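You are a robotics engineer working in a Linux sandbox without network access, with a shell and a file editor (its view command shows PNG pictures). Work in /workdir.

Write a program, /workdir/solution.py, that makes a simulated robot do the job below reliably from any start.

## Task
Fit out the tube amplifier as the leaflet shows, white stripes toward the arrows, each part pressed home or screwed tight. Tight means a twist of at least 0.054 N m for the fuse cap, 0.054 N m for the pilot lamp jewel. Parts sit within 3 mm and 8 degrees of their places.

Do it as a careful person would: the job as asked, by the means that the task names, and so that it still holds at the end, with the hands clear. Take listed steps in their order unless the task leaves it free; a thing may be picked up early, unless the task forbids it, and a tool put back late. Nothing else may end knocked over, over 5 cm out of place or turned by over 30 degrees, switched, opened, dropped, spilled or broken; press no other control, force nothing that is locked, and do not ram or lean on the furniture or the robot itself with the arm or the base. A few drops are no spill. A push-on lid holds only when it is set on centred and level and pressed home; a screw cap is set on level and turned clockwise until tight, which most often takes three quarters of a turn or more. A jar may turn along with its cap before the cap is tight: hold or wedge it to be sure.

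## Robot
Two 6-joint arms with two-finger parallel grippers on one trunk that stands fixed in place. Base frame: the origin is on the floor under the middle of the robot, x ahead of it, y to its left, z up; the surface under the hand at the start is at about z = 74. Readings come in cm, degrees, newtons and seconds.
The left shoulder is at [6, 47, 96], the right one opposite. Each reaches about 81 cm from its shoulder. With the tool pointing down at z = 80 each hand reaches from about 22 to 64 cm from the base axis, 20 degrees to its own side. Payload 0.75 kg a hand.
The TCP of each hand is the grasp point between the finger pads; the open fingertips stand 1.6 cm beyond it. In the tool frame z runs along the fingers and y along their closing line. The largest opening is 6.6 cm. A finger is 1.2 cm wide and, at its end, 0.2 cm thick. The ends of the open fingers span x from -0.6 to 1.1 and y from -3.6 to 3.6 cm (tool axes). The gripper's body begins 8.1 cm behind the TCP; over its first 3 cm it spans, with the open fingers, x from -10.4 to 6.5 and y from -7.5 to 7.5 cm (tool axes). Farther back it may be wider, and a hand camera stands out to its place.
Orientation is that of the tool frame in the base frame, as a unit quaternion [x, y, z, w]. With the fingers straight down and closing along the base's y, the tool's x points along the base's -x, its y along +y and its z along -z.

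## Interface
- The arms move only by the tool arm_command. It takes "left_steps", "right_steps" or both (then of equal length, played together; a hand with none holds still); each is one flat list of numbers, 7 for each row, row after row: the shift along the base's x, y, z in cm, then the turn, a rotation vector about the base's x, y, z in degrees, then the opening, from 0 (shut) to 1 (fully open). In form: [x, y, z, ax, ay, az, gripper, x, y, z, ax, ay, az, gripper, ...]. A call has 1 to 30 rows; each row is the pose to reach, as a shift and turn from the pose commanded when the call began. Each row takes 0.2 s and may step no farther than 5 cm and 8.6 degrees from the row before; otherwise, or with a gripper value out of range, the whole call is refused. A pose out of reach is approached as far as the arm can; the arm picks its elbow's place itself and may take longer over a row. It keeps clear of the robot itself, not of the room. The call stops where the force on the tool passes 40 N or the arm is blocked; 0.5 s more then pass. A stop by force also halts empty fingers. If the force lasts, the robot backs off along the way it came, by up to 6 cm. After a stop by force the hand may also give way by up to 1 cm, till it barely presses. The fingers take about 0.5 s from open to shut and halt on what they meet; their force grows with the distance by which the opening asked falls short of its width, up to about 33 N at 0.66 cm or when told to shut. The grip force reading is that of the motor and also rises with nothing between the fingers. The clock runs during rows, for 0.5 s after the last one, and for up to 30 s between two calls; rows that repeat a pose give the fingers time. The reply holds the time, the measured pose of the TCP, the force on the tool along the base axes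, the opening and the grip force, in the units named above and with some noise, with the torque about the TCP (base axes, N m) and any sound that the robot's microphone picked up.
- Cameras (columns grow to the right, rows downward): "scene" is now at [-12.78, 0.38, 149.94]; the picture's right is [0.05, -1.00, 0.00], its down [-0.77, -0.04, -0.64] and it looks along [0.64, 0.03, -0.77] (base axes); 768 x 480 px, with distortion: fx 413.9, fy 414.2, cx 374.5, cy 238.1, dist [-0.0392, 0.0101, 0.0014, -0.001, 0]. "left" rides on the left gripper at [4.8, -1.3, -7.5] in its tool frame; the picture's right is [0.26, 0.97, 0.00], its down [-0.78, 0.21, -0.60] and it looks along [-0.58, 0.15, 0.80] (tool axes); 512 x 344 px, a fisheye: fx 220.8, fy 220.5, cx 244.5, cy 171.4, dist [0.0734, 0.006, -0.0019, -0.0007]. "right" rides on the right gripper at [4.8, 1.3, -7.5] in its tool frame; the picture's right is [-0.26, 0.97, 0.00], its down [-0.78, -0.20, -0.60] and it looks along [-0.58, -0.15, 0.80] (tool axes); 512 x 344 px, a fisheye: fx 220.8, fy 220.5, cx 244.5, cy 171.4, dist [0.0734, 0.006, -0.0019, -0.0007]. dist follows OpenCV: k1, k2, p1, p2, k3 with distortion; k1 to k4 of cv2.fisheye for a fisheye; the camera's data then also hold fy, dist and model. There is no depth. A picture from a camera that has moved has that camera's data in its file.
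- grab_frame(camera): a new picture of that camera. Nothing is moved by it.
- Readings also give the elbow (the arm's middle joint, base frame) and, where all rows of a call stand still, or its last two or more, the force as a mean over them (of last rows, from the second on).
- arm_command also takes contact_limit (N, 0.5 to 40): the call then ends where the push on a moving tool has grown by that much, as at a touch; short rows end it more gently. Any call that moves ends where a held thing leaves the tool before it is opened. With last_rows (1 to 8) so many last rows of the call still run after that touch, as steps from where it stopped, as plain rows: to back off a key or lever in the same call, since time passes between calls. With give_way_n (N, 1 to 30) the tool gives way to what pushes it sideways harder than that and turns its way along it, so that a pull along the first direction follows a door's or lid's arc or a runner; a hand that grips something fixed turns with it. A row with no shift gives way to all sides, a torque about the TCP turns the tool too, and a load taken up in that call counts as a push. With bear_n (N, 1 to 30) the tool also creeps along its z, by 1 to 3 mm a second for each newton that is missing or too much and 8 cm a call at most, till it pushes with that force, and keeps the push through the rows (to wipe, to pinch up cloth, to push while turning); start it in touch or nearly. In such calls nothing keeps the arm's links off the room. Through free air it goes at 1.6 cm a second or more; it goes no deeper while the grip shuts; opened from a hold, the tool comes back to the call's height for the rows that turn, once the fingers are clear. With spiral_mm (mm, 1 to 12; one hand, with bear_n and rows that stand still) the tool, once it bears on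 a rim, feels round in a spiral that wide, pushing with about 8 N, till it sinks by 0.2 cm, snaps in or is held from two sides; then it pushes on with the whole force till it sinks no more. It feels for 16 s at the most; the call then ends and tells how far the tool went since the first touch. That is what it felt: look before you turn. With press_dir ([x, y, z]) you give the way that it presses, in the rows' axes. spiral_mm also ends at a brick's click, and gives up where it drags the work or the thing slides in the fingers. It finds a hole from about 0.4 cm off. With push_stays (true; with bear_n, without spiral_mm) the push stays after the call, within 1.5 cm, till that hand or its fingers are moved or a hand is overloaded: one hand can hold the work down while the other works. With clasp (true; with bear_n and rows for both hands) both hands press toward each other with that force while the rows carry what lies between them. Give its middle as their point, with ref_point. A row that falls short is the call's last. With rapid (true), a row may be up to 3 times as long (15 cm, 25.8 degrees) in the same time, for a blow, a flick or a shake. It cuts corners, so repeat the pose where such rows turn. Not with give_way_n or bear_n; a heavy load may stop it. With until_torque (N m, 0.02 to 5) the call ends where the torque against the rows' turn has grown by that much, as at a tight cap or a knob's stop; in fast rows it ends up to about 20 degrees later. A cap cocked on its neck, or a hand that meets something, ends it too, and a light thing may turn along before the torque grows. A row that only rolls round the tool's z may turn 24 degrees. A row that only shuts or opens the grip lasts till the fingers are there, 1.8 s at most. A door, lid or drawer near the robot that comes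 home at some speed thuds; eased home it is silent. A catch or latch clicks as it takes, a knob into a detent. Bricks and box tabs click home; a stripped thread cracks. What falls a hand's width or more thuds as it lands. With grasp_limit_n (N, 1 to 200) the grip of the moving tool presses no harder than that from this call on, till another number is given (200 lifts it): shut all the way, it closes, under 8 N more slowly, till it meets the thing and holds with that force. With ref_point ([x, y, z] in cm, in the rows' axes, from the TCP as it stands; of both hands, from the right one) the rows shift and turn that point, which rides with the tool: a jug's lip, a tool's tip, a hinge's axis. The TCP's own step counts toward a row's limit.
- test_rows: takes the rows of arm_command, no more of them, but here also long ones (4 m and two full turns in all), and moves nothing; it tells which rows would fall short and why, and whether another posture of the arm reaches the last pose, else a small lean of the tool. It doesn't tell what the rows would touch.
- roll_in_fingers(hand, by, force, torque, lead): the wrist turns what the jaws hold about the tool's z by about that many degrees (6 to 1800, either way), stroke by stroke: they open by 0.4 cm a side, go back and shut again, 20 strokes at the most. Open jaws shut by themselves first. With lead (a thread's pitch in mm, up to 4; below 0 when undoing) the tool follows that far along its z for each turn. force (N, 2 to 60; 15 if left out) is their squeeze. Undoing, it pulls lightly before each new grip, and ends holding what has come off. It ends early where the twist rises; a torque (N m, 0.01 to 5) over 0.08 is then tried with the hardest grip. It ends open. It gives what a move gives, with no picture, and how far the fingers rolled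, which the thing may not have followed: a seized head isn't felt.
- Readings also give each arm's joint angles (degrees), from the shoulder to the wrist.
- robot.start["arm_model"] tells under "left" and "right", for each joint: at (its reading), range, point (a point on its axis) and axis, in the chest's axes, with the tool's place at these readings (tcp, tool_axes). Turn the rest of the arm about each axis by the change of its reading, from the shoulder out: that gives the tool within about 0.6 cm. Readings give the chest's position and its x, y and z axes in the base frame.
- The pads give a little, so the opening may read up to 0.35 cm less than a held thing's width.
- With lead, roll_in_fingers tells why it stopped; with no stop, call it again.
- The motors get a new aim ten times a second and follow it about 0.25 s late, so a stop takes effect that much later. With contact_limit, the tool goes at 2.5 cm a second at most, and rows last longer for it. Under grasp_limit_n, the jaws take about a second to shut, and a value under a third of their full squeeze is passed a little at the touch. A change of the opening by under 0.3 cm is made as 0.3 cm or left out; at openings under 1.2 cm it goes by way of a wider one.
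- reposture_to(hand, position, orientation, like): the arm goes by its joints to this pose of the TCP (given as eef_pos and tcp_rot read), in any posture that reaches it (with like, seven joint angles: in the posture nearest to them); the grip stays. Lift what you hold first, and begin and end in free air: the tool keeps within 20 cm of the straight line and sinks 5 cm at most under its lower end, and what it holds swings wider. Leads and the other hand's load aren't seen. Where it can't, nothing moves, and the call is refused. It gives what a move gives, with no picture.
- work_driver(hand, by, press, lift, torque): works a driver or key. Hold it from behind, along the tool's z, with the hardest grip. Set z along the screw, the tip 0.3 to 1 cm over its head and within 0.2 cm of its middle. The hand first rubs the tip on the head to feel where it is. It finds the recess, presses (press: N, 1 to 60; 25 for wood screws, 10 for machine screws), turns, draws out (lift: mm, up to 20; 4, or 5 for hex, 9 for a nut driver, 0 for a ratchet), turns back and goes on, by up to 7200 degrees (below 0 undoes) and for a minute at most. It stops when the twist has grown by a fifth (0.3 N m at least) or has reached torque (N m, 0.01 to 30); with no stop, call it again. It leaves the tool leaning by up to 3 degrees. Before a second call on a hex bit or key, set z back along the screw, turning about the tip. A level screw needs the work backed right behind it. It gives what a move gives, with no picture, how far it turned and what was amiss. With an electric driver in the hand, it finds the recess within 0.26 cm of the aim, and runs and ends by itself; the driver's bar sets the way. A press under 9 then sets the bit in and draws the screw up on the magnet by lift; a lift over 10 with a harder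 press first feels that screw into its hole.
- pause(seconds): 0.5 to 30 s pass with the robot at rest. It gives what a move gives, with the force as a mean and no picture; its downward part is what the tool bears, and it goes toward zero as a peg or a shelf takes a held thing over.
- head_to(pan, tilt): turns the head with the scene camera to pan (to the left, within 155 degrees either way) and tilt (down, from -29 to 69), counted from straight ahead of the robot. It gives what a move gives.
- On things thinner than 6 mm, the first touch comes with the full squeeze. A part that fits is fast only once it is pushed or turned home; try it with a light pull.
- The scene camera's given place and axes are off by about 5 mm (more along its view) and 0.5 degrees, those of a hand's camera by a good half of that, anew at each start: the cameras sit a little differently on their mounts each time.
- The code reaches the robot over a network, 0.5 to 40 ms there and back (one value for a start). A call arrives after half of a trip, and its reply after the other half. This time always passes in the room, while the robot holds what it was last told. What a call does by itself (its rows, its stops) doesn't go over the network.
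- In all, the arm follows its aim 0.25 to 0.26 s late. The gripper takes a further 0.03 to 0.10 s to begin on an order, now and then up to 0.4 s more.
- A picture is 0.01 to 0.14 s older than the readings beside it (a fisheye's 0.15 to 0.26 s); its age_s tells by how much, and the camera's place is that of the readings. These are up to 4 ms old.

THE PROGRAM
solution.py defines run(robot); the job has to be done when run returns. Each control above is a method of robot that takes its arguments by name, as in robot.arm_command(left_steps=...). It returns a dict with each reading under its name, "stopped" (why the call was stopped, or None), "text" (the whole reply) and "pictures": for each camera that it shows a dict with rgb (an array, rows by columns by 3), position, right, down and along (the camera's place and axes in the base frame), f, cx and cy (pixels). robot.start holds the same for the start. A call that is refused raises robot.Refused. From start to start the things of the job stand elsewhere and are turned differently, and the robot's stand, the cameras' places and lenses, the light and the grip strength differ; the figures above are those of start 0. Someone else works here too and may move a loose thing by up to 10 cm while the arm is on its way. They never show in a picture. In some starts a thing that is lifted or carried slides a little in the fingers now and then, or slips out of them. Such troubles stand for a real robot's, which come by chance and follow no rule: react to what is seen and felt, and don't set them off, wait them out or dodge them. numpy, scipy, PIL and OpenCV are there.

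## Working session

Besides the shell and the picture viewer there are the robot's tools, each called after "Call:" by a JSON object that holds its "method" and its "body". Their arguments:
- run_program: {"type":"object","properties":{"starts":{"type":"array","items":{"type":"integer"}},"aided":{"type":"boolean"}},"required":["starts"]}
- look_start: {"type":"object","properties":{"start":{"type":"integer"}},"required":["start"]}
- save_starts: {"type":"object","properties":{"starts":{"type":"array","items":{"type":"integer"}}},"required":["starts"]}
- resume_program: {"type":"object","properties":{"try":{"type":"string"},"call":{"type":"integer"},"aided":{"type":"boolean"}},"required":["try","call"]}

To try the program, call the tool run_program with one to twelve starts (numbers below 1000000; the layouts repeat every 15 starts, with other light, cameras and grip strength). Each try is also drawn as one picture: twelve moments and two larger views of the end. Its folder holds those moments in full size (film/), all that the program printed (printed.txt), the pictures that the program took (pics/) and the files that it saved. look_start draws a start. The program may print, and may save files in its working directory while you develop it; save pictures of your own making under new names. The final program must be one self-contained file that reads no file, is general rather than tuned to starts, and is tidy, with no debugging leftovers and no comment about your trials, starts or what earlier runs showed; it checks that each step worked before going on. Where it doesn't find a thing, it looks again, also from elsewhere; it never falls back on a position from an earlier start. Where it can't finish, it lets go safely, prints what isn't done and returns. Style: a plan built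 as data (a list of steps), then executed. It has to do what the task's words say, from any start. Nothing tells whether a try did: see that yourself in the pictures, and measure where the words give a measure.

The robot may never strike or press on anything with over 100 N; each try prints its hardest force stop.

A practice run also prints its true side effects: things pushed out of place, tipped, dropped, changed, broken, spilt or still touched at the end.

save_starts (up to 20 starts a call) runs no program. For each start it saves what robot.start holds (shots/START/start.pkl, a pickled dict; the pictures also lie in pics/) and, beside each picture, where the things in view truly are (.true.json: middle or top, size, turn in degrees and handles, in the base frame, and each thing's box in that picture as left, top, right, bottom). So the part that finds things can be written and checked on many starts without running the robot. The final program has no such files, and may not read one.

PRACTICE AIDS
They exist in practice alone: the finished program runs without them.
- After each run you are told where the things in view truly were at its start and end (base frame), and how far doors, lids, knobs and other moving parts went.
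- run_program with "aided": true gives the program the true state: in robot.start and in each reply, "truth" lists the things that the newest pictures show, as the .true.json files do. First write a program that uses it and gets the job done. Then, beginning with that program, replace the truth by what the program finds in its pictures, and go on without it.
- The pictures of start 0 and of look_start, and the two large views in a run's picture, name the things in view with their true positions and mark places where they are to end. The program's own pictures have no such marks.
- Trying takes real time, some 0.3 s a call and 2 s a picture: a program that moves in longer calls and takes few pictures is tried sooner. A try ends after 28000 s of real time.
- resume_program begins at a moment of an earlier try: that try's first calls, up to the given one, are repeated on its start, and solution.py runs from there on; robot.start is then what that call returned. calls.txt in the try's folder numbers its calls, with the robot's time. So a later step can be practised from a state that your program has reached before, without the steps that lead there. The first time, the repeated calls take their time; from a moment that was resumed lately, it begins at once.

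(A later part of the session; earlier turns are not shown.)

```bash
cd /workdir && ls && cat build.sh && wc -l src/* dev/*.py
```

```text
build.sh
dev
pics
runs
shots
solution.py
src
start0
v
#!/bin/bash
# usage: build.sh [experiment.py]  -> dev build ; build.sh final -> final
cd /workdir
if [ "$1" = final ]; then cat src/*.py > solution.py; else cat src/*.py "$@" dev/harness.py > solution.py; fi
cat src/*.py > dev/lib.py
python3 -c "import ast;ast.parse(open('solution.py').read())"
   160 src/10_base.py
   149 src/20_chassis.py
   316 src/25_parts.py
   267 src/30_arm.py
    55 src/40_room.py
    67 dev/aid.py
    87 dev/ba.py
    14 dev/band.py
    38 dev/cal.py
    19 dev/cal2.py
    17 dev/cal3.py
    58 dev/cam.py
    14 dev/e1.py
    19 dev/e10.py
    28 dev/e11.py
    16 dev/e12.py
    21 dev/e13.py
    27 dev/e14.py
    25 dev/e2.py
    22 dev/e3.py
    22 dev/e4.py
    17 dev/e5.py
    46 dev/e6.py
    25 dev/e7.py
    15 dev/e8.py
    12 dev/e9.py
    29 dev/harness.py
    24 dev/kin.py
   947 dev/lib.py
    53 dev/logs.py
    11 dev/mont.py
    27 dev/mosaic.py
    15 dev/sh.py
    86 dev/shape.py
     1 dev/st.py
     4 dev/state.py
    15 dev/sv.py
    18 dev/t1.py
    23 dev/t2.py
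    30 dev/xlib.py
    31 dev/xlib2.py
  2870 total
```

```bash
cd /workdir && cat src/10_base.py src/20_chassis.py
```

```text
"""Fit out the tube amplifier as its leaflet shows.

Lengths are in cm, angles in radians unless a name says otherwise. Poses are 4 x 4 matrices.
"""
import itertools
import re
from dataclasses import dataclass

import cv2
import numpy as np
from scipy.optimize import least_squares
from scipy.spatial.transform import Rotation

rad = np.radians
norm = np.linalg.norm
UP = np.array([0.0, 0.0, 1.0])


class Trouble(Exception):
    """A step did not work out."""


# ---------------------------------------------------------------- geometry

def rot_z(angle):
    c, s = np.cos(angle), np.sin(angle)
    return np.array([[c, -s, 0.0], [s, c, 0.0], [0.0, 0.0, 1.0]])


def rot_y(angle):
    c, s = np.cos(angle), np.sin(angle)
    return np.array([[c, 0.0, s], [0.0, 1.0, 0.0], [-s, 0.0, c]])


def rot_vec(vector):
    return cv2.Rodrigues(np.array(vector, float))[0]


def vec_of(matrix):
    return Rotation.from_matrix(matrix).as_rotvec()


def pose(place=(0, 0, 0), turn=None):
    result = np.eye(4)
    result[:3, 3] = place
    if turn is not None:
        result[:3, :3] = turn
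    return result


def inverse(frame):
    return pose(-frame[:3, :3].T @ frame[:3, 3], frame[:3, :3].T)


def apply(frame, points):
    return np.asarray(points, float) @ frame[:3, :3].T + frame[:3, 3]


def nudged(frame, step):
    """The frame shifted by step[:3] and turned about its own origin by step[3:]."""
    return pose(frame[:3, 3] + step[:3], rot_vec(step[3:]) @ frame[:3, :3])


def difference(frame, origin):
    """The step that nudges origin into frame."""
    return np.r_[frame[:3, 3] - origin[:3, 3], vec_of(frame[:3, :3] @ origin[:3, :3].T)]


def raised(frame, height):
    return pose(frame[:3, 3] + height * UP, frame[:3, :3])


def wrap(angle):
    return (angle + np.pi) % (2 * np.pi) - np.pi


def yaw_of(frame):
    return np.arctan2(frame[1, 0], frame[0, 0])


def tool_pose(place, heading, lean=0.0):
    """Fingers down, their tips swung out by lean toward heading; they close across the heading."""
    return pose(place, rot_z(heading) @ rot_y(np.pi - lean))


# ---------------------------------------------------------------- pictures

class Picture:
    """A camera's picture, with the best known pose of that camera (x right, y down, z along)."""

    def __init__(self, data):
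        self.rgb = np.asarray(data["rgb"], np.float32)
        self.gray = self.rgb.mean(axis=2)
        self.focal = np.array([data["f"], data.get("fy", data["f"])])
        self.centre = np.array([data["cx"], data["cy"]])
        self.dist = np.array(data.get("dist", np.zeros(5)), float)
        self.fisheye = data.get("model") == "fisheye"
        axes = np.array([data["right"], data["down"], data["along"]], float).T
        self.pose = pose(data["position"], Rotation.from_matrix(axes).as_matrix())
        self.hands = []

    def project(self, points, camera=None):
        camera = self.pose if camera is None else camera
        local = (np.asarray(points, float) - camera[:3, 3]) @ camera[:3, :3]
        k = self.dist
        if self.fisheye:
            radius = np.maximum(np.hypot(local[..., 0], local[..., 1]), 1e-9)
            angle = np.arctan2(radius, local[..., 2])
            a2 = np.minimum(angle * angle, 2.5)
            bent = angle * (1 + a2 * (k[0] + a2 * (k[1] + a2 * (k[2] + a2 * k[3]))))
            return local[..., :2] * (bent / radius)[..., None] * self.focal + self.centre
        depth = np.maximum(local[..., 2], 1e-3)
        x, y = local[..., 0] / depth, local[..., 1] / depth
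        r2 = np.minimum(x * x + y * y, 4.0)
        radial = 1 + r2 * (k[0] + r2 * (k[1] + r2 * k[4]))
        bent = np.stack([x * radial + 2 * k[2] * x * y + k[3] * (r2 + 2 * x * x),
                         y * radial + 2 * k[3] * x * y + k[2] * (r2 + 2 * y * y)], -1)
        return bent * self.focal + self.centre

    def inside(self, pixels, margin=2):
        height, width = self.gray.shape
        u, v = pixels[..., 0], pixels[..., 1]
        within = (u > margin) & (u < width - 1 - margin) & (v > margin) & (v < height - 1 - margin)
        if self.fisheye:
            within &= np.hypot(u - width / 2, v - height / 2) < 0.485 * width
        return within

    def ray(self, pixel):
        """The direction in which a pixel looks."""
        if self.fisheye:
            bent = (np.asarray(pixel) - self.centre) / self.focal
            angles = np.linspace(0, 1.5, 300)
            angle = np.interp(norm(bent), angles * np.polyval([*self.dist[3::-1], 1], angles ** 2), angles)
            return self.pose[:3, :3] @ np.r_[np.sin(angle) * bent / norm(bent), np.cos(angle)]
        flat = cv2.undistortPoints((np.array([[pixel]], float) - self.centre) / self.focal, np.eye(3), self.dist)
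        return self.pose[:3, :3] @ np.r_[flat.ravel(), 1] / norm(np.r_[flat.ravel(), 1])

    def point_at(self, pixel, height):
        """The point at this height that a pixel shows."""
        ray = self.ray(pixel)
        return self.pose[:3, 3] + ray * (height - self.pose[2, 3]) / ray[2]

    def read(self, pixels, image=None):
        """The image's values at an array of pixel positions."""
        image = self.gray if image is None else image
        grid = pixels.reshape(-1, pixels.shape[-2], 2).astype(np.float32)
        values = cv2.remap(image, grid, None, cv2.INTER_CUBIC, borderMode=cv2.BORDER_REPLICATE)
        return np.maximum(values, 0).reshape(pixels.shape[:-1] + image.shape[2:])


def summit(scores):
    """Where a score map peaks, as (column, row) from its middle, and how high; None at its border."""
    row, col = np.unravel_index(np.argmax(scores), scores.shape)
    if not (0 < row < scores.shape[0] - 1 and 0 < col < scores.shape[1] - 1):
        return None, 0.0
    fine = [(a - c) / (2 * (a - 2 * b + c) - 1e-9)
            for a, b, c in (scores[row, col - 1:col + 2], scores[row - 1:row + 2, col])]
    return np.array([col, row]) + fine - (np.array(scores.shape[::-1]) - 1) / 2, scores[row, col]


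# ---------------------------------------------------------------- the chassis
# Its frame lies in the middle of the top plate: x to the right, y to the back, z up.

TABLE_Z = 74.0
PLATE_Z = TABLE_Z + 5.6
CHASSIS_HALF = (18.0, 11.5)
OCTALS = [(-14.5 + 5.8 * i, 1.0, 1.57) for i in range(6)] + [(12.2, -4.4, 1.57)]
NOVALS = [(x, -4.4, 1.0) for x in (-11.6, -5.8, 0.0)]
FUSE_HOLDER = (5.8, -4.4, 2.1)
SHAFTS = [(x, -8.8, 1.4) for x in (2.5, 8.5, 14.5)]
LAMP = (-15.1, -8.8, 0.8)
MARKS = ([("octal", place) for place in OCTALS] + [("noval", place) for place in NOVALS]
         + [("arrow", (x, y - 2.225, 0)) for x, y, _ in OCTALS]
         + [("arrow", (x, y - 2.03, 0)) for x, y, _ in NOVALS]
         + [("dot", (x + 1.9 * np.sin(a), y + 1.9 * np.cos(a), 0))
            for x, y, _ in SHAFTS for a in rad(27 * np.arange(-5, 6))])
MARK_SCALE = 20


def mark_pattern(kind):
    """How a mark looks from above, at MARK_SCALE pixels a cm."""
    half = round(MARK_SCALE * {"octal": 1.15, "noval": 0.85, "arrow": 0.5, "dot": 0.35}[kind])
    size = 2 * half + 1
    line = (np.arange(4 * size) - (4 * size - 1) / 2) / (4 * MARK_SCALE)
    x, y = np.meshgrid(line, line)

    def holes(circle, radius, degrees):
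        return np.any([np.hypot(x - circle * np.cos(a), y - circle * np.sin(a)) < radius
                       for a in rad(degrees)], axis=0)

    if kind == "octal":
        shade = np.where(np.hypot(x, y) < 1.55, 1.0, 0.4)
        shade[holes(0.87, 0.17, 22.5 + 45 * np.arange(8)) | (np.hypot(x, y) < 0.43)] = 0
        shade[(abs(x) < 0.13) & (y < 0) & (y > -0.55)] = 0
    elif kind == "noval":
        shade = np.where(np.hypot(x, y) < 1.15, 1.0, 0.5)
        shade[holes(0.6, 0.09, 36 * np.arange(1, 10) - 90)] = 0
    elif kind == "arrow":
        shade = (y > -0.3) & (abs(x) < 0.7 * (0.3 - y))
    else:
        shade = np.hypot(x, y) < 0.11
    return cv2.resize(shade.astype(np.float32), (size, size), interpolation=cv2.INTER_AREA)


PATTERNS = {kind: mark_pattern(kind) for kind in ("octal", "noval", "arrow", "dot")}


def match_mark(picture, camera, kind, place, window):
    """How well a mark fits round its place, for a camera posed in the chassis frame; None if unseen."""
    pixels = picture.project(np.array(place) + np.array([[0, 0, 0], [0.1, 0, 0], [0, 0.1, 0]]), camera)
    sharpness = np.linalg.svd(10 * (pixels[1:] - pixels[0]))[1]
    if not picture.inside(pixels[0], 4) or sharpness[1] < (6.0 if kind in ("dot", "noval") else 2.0):
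        return None
    pattern = cv2.GaussianBlur(PATTERNS[kind], (0, 0), 0.8 * MARK_SCALE / np.sqrt(sharpness.prod()),
                               borderType=cv2.BORDER_REPLICATE)
    half = len(pattern) // 2 + round(window * MARK_SCALE)
    line = np.arange(-half, half + 1) / MARK_SCALE
    x, y = np.meshgrid(line, line)
    patch = picture.read(picture.project(np.stack([x, y, 0 * x], -1) + place, camera))
    return cv2.matchTemplate(patch, pattern, cv2.TM_CCOEFF_NORMED)


def slide_onto_marks(picture, camera, window):
    """The camera pose shifted level so that the large marks fit best."""
    votes = np.zeros((2 * round(window * MARK_SCALE) + 1,) * 2, np.float32)
    for kind, place in MARKS:
        scores = match_mark(picture, camera, kind, place, window) if kind in ("octal", "arrow") else None
        if scores is not None:
            slack = np.ones((1 + 2 * round(1.6 * window),) * 2)
            votes += cv2.dilate(np.clip(scores - 0.6, 0, 1), slack) * (2 if kind == "octal" else 1)
    shift, _ = summit(cv2.GaussianBlur(votes, (0, 0), 3))
    return camera if shift is None else nudged(camera, np.r_[-shift / MARK_SCALE, 0, 0, 0, 0])


@dataclass
class Fix:
    """A camera's pose in the chassis frame, as the marks in one picture give it."""
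    camera: np.ndarray
    information: np.ndarray
    marks: int


def fix_on_chassis(picture, guess, spread, turn_spread, search=0.0):
    """Locate a camera by the marks on the chassis, from a guess that is good to about the spreads."""
    camera = slide_onto_marks(picture, guess, search) if search else guess
    guess = camera
    prior = np.r_[[1 / spread] * 3, [1 / turn_spread] * 3]
    for window in (0.9, 0.5, 0.3, 0.25) if turn_spread > rad(1) else (0.4, 0.25):
        places, pixels, large = [], [], 0
        for kind, place in MARKS:
            if kind in ("noval", "dot") and window > 0.4:
                continue
            scores = match_mark(picture, camera, kind, place, window)
            shift, score = (None, 0) if scores is None else summit(scores)
            if score > (0.8 if kind == "dot" else 0.77):
                places.append(place)
                pixels.append(picture.project(place + np.r_[shift / MARK_SCALE, 0], camera))
                large += kind != "dot"
        if len(places) < 4 or large < 2:
            return None

        def misfit(step):
            seen = picture.project(places, nudged(guess, step)) - pixels
            return np.r_[seen.ravel() / 0.25, step * prior]

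        fit = least_squares(misfit, difference(camera, guess), loss="soft_l1", x_scale=1 / prior)
        camera = nudged(guess, fit.x)
    good = norm(fit.fun[:-6].reshape(-1, 2), axis=1) < 3
    if good.sum() < max(4, 0.6 * len(good)):
        return None
    return Fix(camera, fit.jac.T @ fit.jac, int(good.sum()))


def plan_view(picture, height, corner, size, step):
    """The picture as it lies on a level plane; rows run along x, columns along y."""
    x, y = np.meshgrid(*[corner[i] + step * np.arange(round(size[i] / step)) for i in (0, 1)], indexing="ij")
    return picture.read(picture.project(np.stack([x, y, height + 0 * x], -1)), picture.rgb)


def find_chassis(picture):
    """The chassis pose, from the pattern of its white sockets in the scene picture; None if unseen."""
    corner, step = np.array([20.0, -45.0]), 0.25
    light = np.log(plan_view(picture, PLATE_Z + 1.3, corner, (70, 90), step).min(axis=2) + 15)
    blobs = np.clip(cv2.GaussianBlur(light, (0, 0), 0.8 / step) - cv2.GaussianBlur(light, (0, 0), 2 / step), -1, 0.3)
    frame, score = best_placing([(blobs, place) for place in OCTALS + NOVALS], corner, step, rad(np.arange(0, 360, 2)))
    if score < 0.12:
        return None
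    frame = raised(frame, PLATE_Z)
    fix = fix_on_chassis(picture, inverse(frame) @ picture.pose, 0.7, rad(1.1))
    if fix is None:
        return None
    found = picture.pose @ inverse(fix.camera)
    return pose([*picture.point_at(picture.project(found[:3, 3]), PLATE_Z)[:2], PLATE_Z], rot_z(yaw_of(found)))


def best_placing(members, corner, step, yaws):
    """The level pose at which a pattern of places, each with its own score map, has the best mean score."""
    best = (None, -np.inf)
    for yaw in yaws:
        total = 0
        for scores, place in members:
            rows, columns = rot_z(yaw)[:2, :2] @ place[:2] / step
            total = total + cv2.warpAffine(scores, np.array([[1, 0, -columns], [0, 1, -rows]]), scores.shape[::-1])
        peak = np.unravel_index(np.argmax(total), total.shape)
        if total[peak] / len(members) > best[1]:
            best = pose([*(corner + step * np.array(peak)), 0], rot_z(yaw)), total[peak] / len(members)
    return best
```

```bash
cd /workdir && cat src/25_parts.py
```

```text
# ---------------------------------------------------------------- the parts
# A part's frame lies at its foot, z along its axis; its stripe faces -y.

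@dataclass(eq=False)
class Kind:
    """A kind of part. Outlines and rings are lists of (radius, height over the foot)."""
    name: str
    hull: list  # its outline
    rings: list  # the circles that show as edges
    solids: list  # the outlines of what is opaque; None if all of it is
    probe: tuple  # log-colour weights, and points on and beside it: (across, away, up) as a camera sees it
    stand: float  # the height of its foot before it is fitted
    grips: tuple  # the heights at which it may be gripped
    rim: float  # the height of its foot over the top plate where it first meets its seat,
    home: float  # and where it is home
    stripe: tuple = None  # radius, lower and upper end, and the log-colour weights that bring it out
    fastening: str = "snap"

    @property
    def height(self):
        return self.hull[-1][1]

    @property
    def radius(self):
        return max(radius for radius, _ in self.hull)

    def radius_at(self, height):
        radii, heights = np.array(self.hull).T
        return np.interp(height, heights + 1e-6 * np.arange(len(heights)), radii)


def circle(radius, height, count=8):
    angles = 2 * np.pi * np.arange(count) / count
    return [(radius * np.cos(angle), radius * np.sin(angle), height) for angle in angles]


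def blob(weights, radius, clear, height):
    return weights, circle(radius, height, 4) + [(0, 0, height)], circle(clear, height)


def column(weights, radius, clear, heights):
    on = [(x, 0, z) for x in (-radius, radius) for z in heights]
    return weights, on, [(x, 0, heights[0]) for x in (-clear, clear)] + [(x, -clear, heights[0] - 1) for x in (-1, 1)]


def disc(radius, height):
    return [(radius, height - 0.03), (radius, height)]


DARK, BLUE, PALE, RED = (-1, 0, 0), (-1, 0, 0.6), (0, 0, 1), (1, -1, 0)
POWER = Kind(
    "power tube", [(1.62, 1.4), (1.62, 3.32), (1.55, 3.32), (1.55, 9.7), (0.94, 10.52), (0, 10.9)],
    [(1.62, 1.4), (1.62, 3.32), (1.26, 4.82), (1.26, 8.94), (1.55, 9.7), (0.94, 10.52)],
    [[(1.62, 1.4), (1.62, 3.32)], [(0.65, 4.82), (0.65, 8.94)], disc(1.26, 4.82), disc(1.26, 8.94),
     [(1.55, 9.7), (0.94, 10.52), (0, 10.9)]],
    column(DARK, 0.8, 2.5, (2, 3, 9.5)), stand=74.8, grips=(6.5, 8.3), rim=1.57, home=0.2,
    stripe=(1.63, 1.7, 3.0, (0.3, 0.3, 0)))
RECTIFIER = Kind(
    "rectifier", [(1.62, 1.4), (1.62, 3.35), (1.42, 3.35), (2.22, 7.85), (2.1, 8.5), (1.45, 10.2), (1.45, 11.55),
                  (1.05, 12.2), (0, 12.4)],
    [(1.62, 1.4), (1.62, 3.35), (1.2, 5.78), (1.2, 9.8), (1.45, 11.55), (1.05, 12.2)],
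    [[(1.62, 1.4), (1.62, 3.35)], [(1.05, 5.78), (1.05, 9.8)], disc(1.2, 9.8), [(1.45, 11.55), (1.05, 12.2), (0, 12.4)]],
    column((0, -1, 0), 0.8, 2.6, (2, 3, 8)), stand=74.8, grips=(10.7,), rim=1.57, home=0.2,
    stripe=(1.63, 1.7, 3.0, (0, 0.4, 0.4)))
CAPACITOR = Kind(
    "capacitor", [(1.62, 1.4), (1.62, 3.3), (1.72, 3.3), (1.72, 8.85), (0, 8.9)],
    [(1.62, 1.4), (1.72, 3.3), (1.72, 8.85)], None,
    column(BLUE, 0.9, 2.6, (2, 5, 8.5)), stand=74.8, grips=(5.8, 7.4), rim=1.57, home=0.2,
    stripe=(1.72, 1.7, 7.0, (0.7, 0, 0)))
PREAMP = Kind(
    "preamp tube", [(1.03, 0.7), (1.03, 4.91), (0.8, 5.45), (0, 5.6)],
    [(1.03, 0.7), (0.84, 2.12), (0.84, 4.09), (1.03, 4.91), (0.8, 5.45)],
    [[(0.45, 2.12), (0.45, 4.09)], disc(0.84, 2.12), disc(0.84, 4.09), [(1.03, 4.91), (0.8, 5.45), (0, 5.6)]],
    column(DARK, 0.3, 1.8, (2, 3, 4)), stand=75.5, grips=(3.6,), rim=1.0, home=0.3,
    stripe=(1.05, 0.9, 2.0, (-1.5, 0, 1.5)))
FUSE = Kind(
    "fuse", [(0.29, 0), (0.29, 3.25)], [(0.29, 0), (0.29, 0.72), (0.29, 2.5), (0.29, 3.25)], None,
    blob(DARK, 0.1, 1.3, 2.0), stand=74.4, grips=(2.85,), rim=2.1, home=0.0, fastening="loose")
FUSE_CAP = Kind(
    "fuse cap", [(1.0, 0), (1.0, 2.3), (0.87, 2.52)], [(1.0, 0), (0.87, 2.52)], None,
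    (DARK, circle(0.6, 0.7, 4) + circle(0.6, 2.2, 4), circle(2.3, 1.3)), stand=TABLE_Z, grips=(1.4,), rim=2.1, home=1.0, fastening="screw")
SHIELD = Kind(
    "shield", [(1.36, 0), (1.36, 6.0), (1.21, 6.4)], [(1.36, 0), (1.21, 6.4), (0.6, 6.4)], None,
    (PALE, circle(0.9, 6.35), [(0, 0, 6.35)] * 2 + circle(2.1, 6.35)),
    stand=TABLE_Z, grips=(4.6,), rim=5.9, home=0.0)
JEWEL = Kind(
    "jewel", [(1.1, 0), (1.1, 0.9), (0.83, 1.15), (0.65, 1.5), (0.35, 1.8), (0, 1.92)],
    [(1.1, 0), (1.1, 0.9), (0.83, 1.15), (0.65, 1.5)], None,
    blob(RED, 0.35, 1.8, 1.45), stand=TABLE_Z, grips=(0.85,), rim=0.8, home=0.15, fastening="screw")
KNOB = Kind(
    "knob", [(1.56, 0), (1.56, 0.27), (1.18, 0.48), (1.1, 2.04)], [(1.56, 0), (1.56, 0.27), (1.18, 0.48), (1.1, 2.04)],
    None, (PALE, circle(0.6, 2.0), circle(1.8, 2.0)[:5] + circle(3.0, 2.0)[5:]),
    stand=TABLE_Z, grips=(1.45,), rim=1.4, home=0.2)
LOOSE_PARTS = {SHIELD: 3, KNOB: 3, FUSE_CAP: 1, JEWEL: 1}
RACK_Z = TABLE_Z + 2.2
RACKS = [((9.0, 8.5), [(POWER, (-6.4, 5.8)), (POWER, (0, 5.8)), (POWER, (6.4, 5.8)), (POWER, (-6.4, -0.2)),
                       (PREAMP, (0, -0.2)), (PREAMP, (6.4, -0.2)), (PREAMP, (6.4, -5.8))]),
         ((9.0, 5.4), [(CAPACITOR, (-6.5, 2.6)), (RECTIFIER, (0.3, 2.6)), (CAPACITOR, (6.5, 2.6)),
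                       (FUSE, (-3.1, -3.1))])]


def probe_map(picture, probe, stand, corner, size, step):
    """How well a probe stands out at each place of a level grid; rows run along x, columns along y."""
    weights, on, beside = probe
    shade = cv2.GaussianBlur(np.log(picture.rgb + 12) @ np.array(weights, np.float32), (0, 0), 0.6)
    x, y = np.meshgrid(*[corner[i] + step * np.arange(round(size[i] / step)) for i in (0, 1)], indexing="ij")
    places = np.stack([x, y, stand + 0 * x], -1)
    away = (places - picture.pose[:3, 3]) * [1, 1, 0]
    away /= norm(away, axis=-1, keepdims=True) + 1e-9
    across = np.cross(away, UP)
    pixels = [picture.project(places + a * across + b * away + c * UP) for a, b, c in on + beside]
    values = np.array([picture.read(where, shade + 20) for where in pixels])
    scores = values[:len(on)].mean(axis=0) - np.sort(values[len(on):], axis=0)[-2]
    return np.where(picture.inside(pixels[0], 4), scores, -1).astype(np.float32)


def peaks(scores, corner, step, least, apart=2.2):
    """The places where a score map peaks over least, best first."""
    scores, found = scores.copy(), []
    while scores.max() > least and len(found) < 30:
        row, col = np.unravel_index(np.argmax(scores), scores.shape)
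        found.append((corner + step * np.array([row, col]), scores[row, col]))
        cv2.circle(scores, (int(col), int(row)), round(apart / step), -9, -1)
    return found


def within(outline, points, margin=0.0):
    """Which points lie inside the body of revolution with this outline."""
    radii, heights = np.array(outline).T
    radius = np.interp(points[..., 2], heights + 1e-6 * np.arange(len(heights)), radii, left=-9, right=-9)
    return np.hypot(points[..., 0], points[..., 1]) < radius + margin


def edges_of(kind, eye, length=0.55):
    """Short pieces of a part's edges as seen from eye (in the part's frame): an array of 4 points each."""
    bearing, away = np.arctan2(eye[1], eye[0]), np.hypot(eye[0], eye[1])
    inner = (np.arange(4) + 0.5) / 4
    pieces = []
    for radius, height in kind.rings:
        count = max(6, 2 * round(np.pi * radius / length))
        angle = bearing + 2 * np.pi * (np.arange(count)[:, None] + inner) / count
        pieces += list(np.stack([radius * np.cos(angle), radius * np.sin(angle), height + 0 * angle], -1))
    for (r0, z0), (r1, z1) in zip(kind.hull, kind.hull[1:]):
        cosine = (r0 + (r1 - r0) / (z1 - z0) * (eye[2] - z0)) / away if z1 - z0 > 0.2 else 1
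        if abs(cosine) < 0.95:
            count = max(1, round((z1 - z0) / (1.5 * length)))
            share = (np.arange(count)[:, None] + inner) / count
            radius, height = r0 + share * (r1 - r0), z0 + share * (z1 - z0)
            for angle in bearing + np.arccos(cosine) * np.array([-1, 1]):
                pieces += list(np.stack([radius * np.cos(angle), radius * np.sin(angle), height], -1))
    pieces = np.array(pieces)
    ends = pieces[:, [0, 3]]
    sight = (eye - ends) / norm(eye - ends, axis=-1, keepdims=True)
    rays = ends[:, :, None] + sight[:, :, None] * (0.1 * np.arange(1, 13) ** 1.7)[:, None]
    hidden = np.any([within(solid, rays, -0.03) for solid in kind.solids or [kind.hull]], axis=(0, 2, 3))
    return pieces[~hidden]


FINGER_SECTIONS = [(1.6, -0.15, 0.85, 0.0, 0.2), (0.0, -0.8, 1.2, 0.1, 1.0), (-2.0, -1.6, 1.7, 0.3, 1.7),
                   (-4.0, -2.4, 2.1, 0.55, 2.4), (-5.7, -3.0, 2.5, 0.75, 2.8)]


def finger_points(opening):
    """The corners of each of the two fingers in the tool frame; a section lists z and the spans in x and y."""
    one = np.array([(x, opening / 2 + y, z) for z, x0, x1, y0, y1 in FINGER_SECTIONS
                    for x in (x0, x1) for y in (y0, y1)])
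    return one, one * [1, -1, 1]


def behind_fingers(picture, points, tool, opening):
    """Which points may be hidden by the fingers of a hand."""
    pixels, hidden = picture.project(points), np.zeros(points.shape[:-1], bool)
    for finger in finger_points(opening):
        corners = apply(tool, finger)
        mask = np.zeros(picture.gray.shape, np.uint8)
        shape = cv2.convexHull(np.clip(picture.project(corners), -2000, 2000).round().astype(np.int32))
        cv2.fillConvexPoly(mask, shape, 1)
        cv2.polylines(mask, [shape], True, 1, 3)
        columns, rows = np.clip(np.round(pixels), 0, np.array(mask.shape[::-1]) - 1).astype(int).T
        nearest = norm(corners - picture.pose[:3, 3], axis=1).min()
        hidden |= (mask[rows, columns].T > 0) & (norm(points - picture.pose[:3, 3], axis=-1) > nearest)
    return hidden


EDGE_STEP = 0.5


def edge_evidence(picture, pieces, reach):
    """For pieces of edge: the normals in the picture, and how likely an edge is at each offset along them."""
    pixels = picture.project(pieces)
    along = pixels[:, -1] - pixels[:, 0]
    normals = along[:, ::-1] * [1, -1] / (norm(along, axis=1, keepdims=True) + 1e-9)
    offsets = EDGE_STEP * np.arange(-round(reach / EDGE_STEP) - 3, round(reach / EDGE_STEP) + 4)
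    colours = picture.read(pixels[:, :, None] + normals[:, None, None] * offsets[:, None], picture.rgb).mean(axis=1)
    slope = norm(colours[:, 4:] - colours[:, :-4], axis=2)
    before, here, after = slope[:, :-2], slope[:, 1:-1], slope[:, 2:]
    peak = (here > before) & (here >= after)
    place = offsets[3:-3] + EDGE_STEP * np.where(peak, (before - after) / (2 * (before - 2 * here + after) - 1e-6), 0)
    strength = np.where(peak, here ** 2 / (here ** 2 + 14.0 ** 2), 0)
    return normals, place, strength


def fit_part(kind, guess, pictures, freedom, others=(), floor=0.0):
    """Fit a part's edges to pictures. freedom lists the steps (6 numbers each) by which the guess may be off.

    Returns the pose, how well the edges fit (0 to 1), and the covariance of the steps' sizes.
    """
    freedom, amounts = np.array(freedom, float), np.zeros(len(freedom))
    random = np.random.default_rng(0)
    for stage in range(3):
        frame, shifts, places, strengths = nudged(guess, amounts @ freedom), [], [], []
        for picture in pictures:
            local = edges_of(kind, apply(inverse(frame), picture.pose[:3, 3]))
            pieces = apply(frame, local)
            seen = (picture.inside(picture.project(pieces), 3) & (pieces[..., 2] > floor)
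                    & ~hidden_by(picture, pieces, others))
            local, pieces = local[seen.all(axis=1)], pieces[seen.all(axis=1)]
            if len(pieces) >= 4:
                middles = local.mean(axis=1)
                moves = np.array([picture.project(apply(nudged(frame, 0.01 * step), middles))
                                  - picture.project(apply(frame, middles)) for step in freedom]) / 0.01
                reach = 2.5 * norm(moves, axis=(0, 2)).max() + 2 if stage == 0 else 3
                normals, place, strength = edge_evidence(picture, pieces, min(reach, 40))
                shifts.append(np.sum(moves * normals, axis=2).T)
                places.append(place), strengths.append(strength)
        if not shifts:
            return guess, 0.0, np.eye(len(freedom))
        width = max(place.shape[1] for place in places)
        place, strength = (np.vstack([np.pad(a, ((0, 0), (0, width - a.shape[1]))) for a in arrays])
                           for arrays in (places, strengths))
        shift, change = np.vstack(shifts), np.zeros(len(freedom))
        if stage == 0:
            change = best_of_many(shift, place, strength, random)
        for blur in (1.0, 0.8, 0.6, 0.6):
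            misses = place - (shift @ change)[:, None]
            shares = strength * np.exp(-0.5 * (misses / blur) ** 2)
            weights = shares.sum(axis=1) / (shares.sum(axis=1) + 0.15) / 0.6 ** 2
            pull = np.sum(shares * misses, axis=1) / (shares.sum(axis=1) + 1e-9)
            information = (shift.T * weights) @ shift + np.eye(len(freedom))
            change += np.linalg.solve(information, shift.T @ (weights * pull) - amounts - change)
        amounts += change
    return nudged(guess, amounts @ freedom), shares.max(axis=1).mean(), np.linalg.inv(information)


def best_of_many(shift, place, strength, random):
    """The sizes of the steps at which most edge pieces meet an edge, by ever finer random search."""
    offsets = np.arange(-45, 45.1, EDGE_STEP)
    trials, scatter = np.zeros((1, shift.shape[1])), np.eye(shift.shape[1]) * 1.2
    order = np.argsort(-strength, axis=1)[:, :16]
    place, strength = np.take_along_axis(place, order, 1), np.take_along_axis(strength, order, 1)
    coarse = max(1.0, 0.2 * np.median(norm(shift, axis=1)))
    for blur in np.geomspace(coarse, 0.7, 4):
        likely = np.max(strength[..., None] * np.exp(-0.5 * ((place[..., None] - offsets) / blur) ** 2), axis=1)
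        trials = np.vstack([trials, trials[random.integers(len(trials), size=2500)]
                            + random.normal(size=(2500, len(scatter))) @ scatter.T])
        index = np.clip(np.round((trials @ shift.T - offsets[0]) / EDGE_STEP), 0, len(offsets) - 1).astype(int)
        scores = likely[np.arange(len(shift)), index].sum(axis=1) - 0.4 * np.sum(trials ** 2, axis=1)
        trials = trials[np.argsort(-scores)[:40]]
        scatter = np.linalg.cholesky(np.linalg.inv(shift.T @ shift / len(shift) / (0.5 * blur) ** 2
                                                   + 6 * np.eye(len(scatter))))
    return trials[0]


def level_freedom(spread):
    return spread * np.eye(6)[:2]


STRIPE_WIDTH = 0.45


def find_stripe(kind, frame, picture, others=()):
    """By how much a part's frame has to turn for its stripe to face -y, how sure that is, and how distinct."""
    radius, low, high, weights = kind.stripe
    eye = apply(inverse(frame), picture.pose[:3, 3])
    aside = rad(np.arange(-84, 85))
    angles, heights = np.meshgrid(np.arctan2(eye[1], eye[0]) + aside, np.linspace(low, high, 10))
    points = apply(frame, np.stack([radius * np.cos(angles), radius * np.sin(angles), heights], -1))
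    pixels = picture.project(points)
    seen = picture.inside(pixels) & ~hidden_by(picture, points, others)
    seen &= aside ** 2 < np.arccos(min(1, radius / np.hypot(eye[0], eye[1]))) ** 2
    shade = np.log(picture.read(pixels, picture.rgb) + 12) @ weights
    count = seen.sum(axis=0)
    profile = np.where(count >= 4, np.sum(shade * seen, axis=0) / np.maximum(count, 1), np.nan)
    half = round(np.degrees(STRIPE_WIDTH / 2 / radius))
    smooth = np.pad(np.convolve(profile, np.ones(half | 1) / (half | 1), "same"), 2 * half, constant_values=np.nan)
    smooth[2 * half:2 * half + half // 2] = smooth[-2 * half - half // 2:] = np.nan

    def shifted(share):
        return smooth[round((2 + share) * half):][:len(aside)]

    rise, fall = shifted(-0.45) - shifted(-1.55), shifted(0.45) - shifted(1.55)
    scores = np.nan_to_num((rise + fall + 2 * np.minimum(rise, fall)) / 4, nan=-9)
    best = np.argmax(scores)
    near = np.arange(max(0, best - half), min(len(aside), best + half + 1))
    shares = np.clip(scores[near] - 0.6 * scores[best], 0, None)
    if scores[best] <= 0 or scores[near].min() < -8 and scores[max(0, best - 3):best + 4].min() < -8:
        return 0.0, np.inf, 0.0
    middle = np.average(aside[near], weights=shares)
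    spread = norm(eye - [0, 0, low]) / picture.focal[0] * 0.4 / radius / np.cos(middle)
    return wrap(angles[0, 0] - aside[0] + middle + np.pi / 2), spread, scores[best]


def hidden_by(picture, points, others):
    """Which points may be hidden by fingers or by other parts."""
    hidden = np.zeros(points.shape[:-1], bool)
    for tool, opening in picture.hands:
        hidden |= behind_fingers(picture, points, tool, opening)
    for other in others:
        local, eye = apply(inverse(other.frame), points), apply(inverse(other.frame), picture.pose[:3, 3])
        way = eye - local
        share = -np.sum(local[..., :2] * way[..., :2], axis=-1) / np.sum(way[..., :2] ** 2, axis=-1)
        for slack in np.array([-0.7, 0, 0.7]) * other.kind.radius / np.hypot(eye[0], eye[1]):
            hidden |= within(other.kind.hull, local + np.clip(share + slack, 0, 1)[..., None] * way, 0.1)
    return hidden
```

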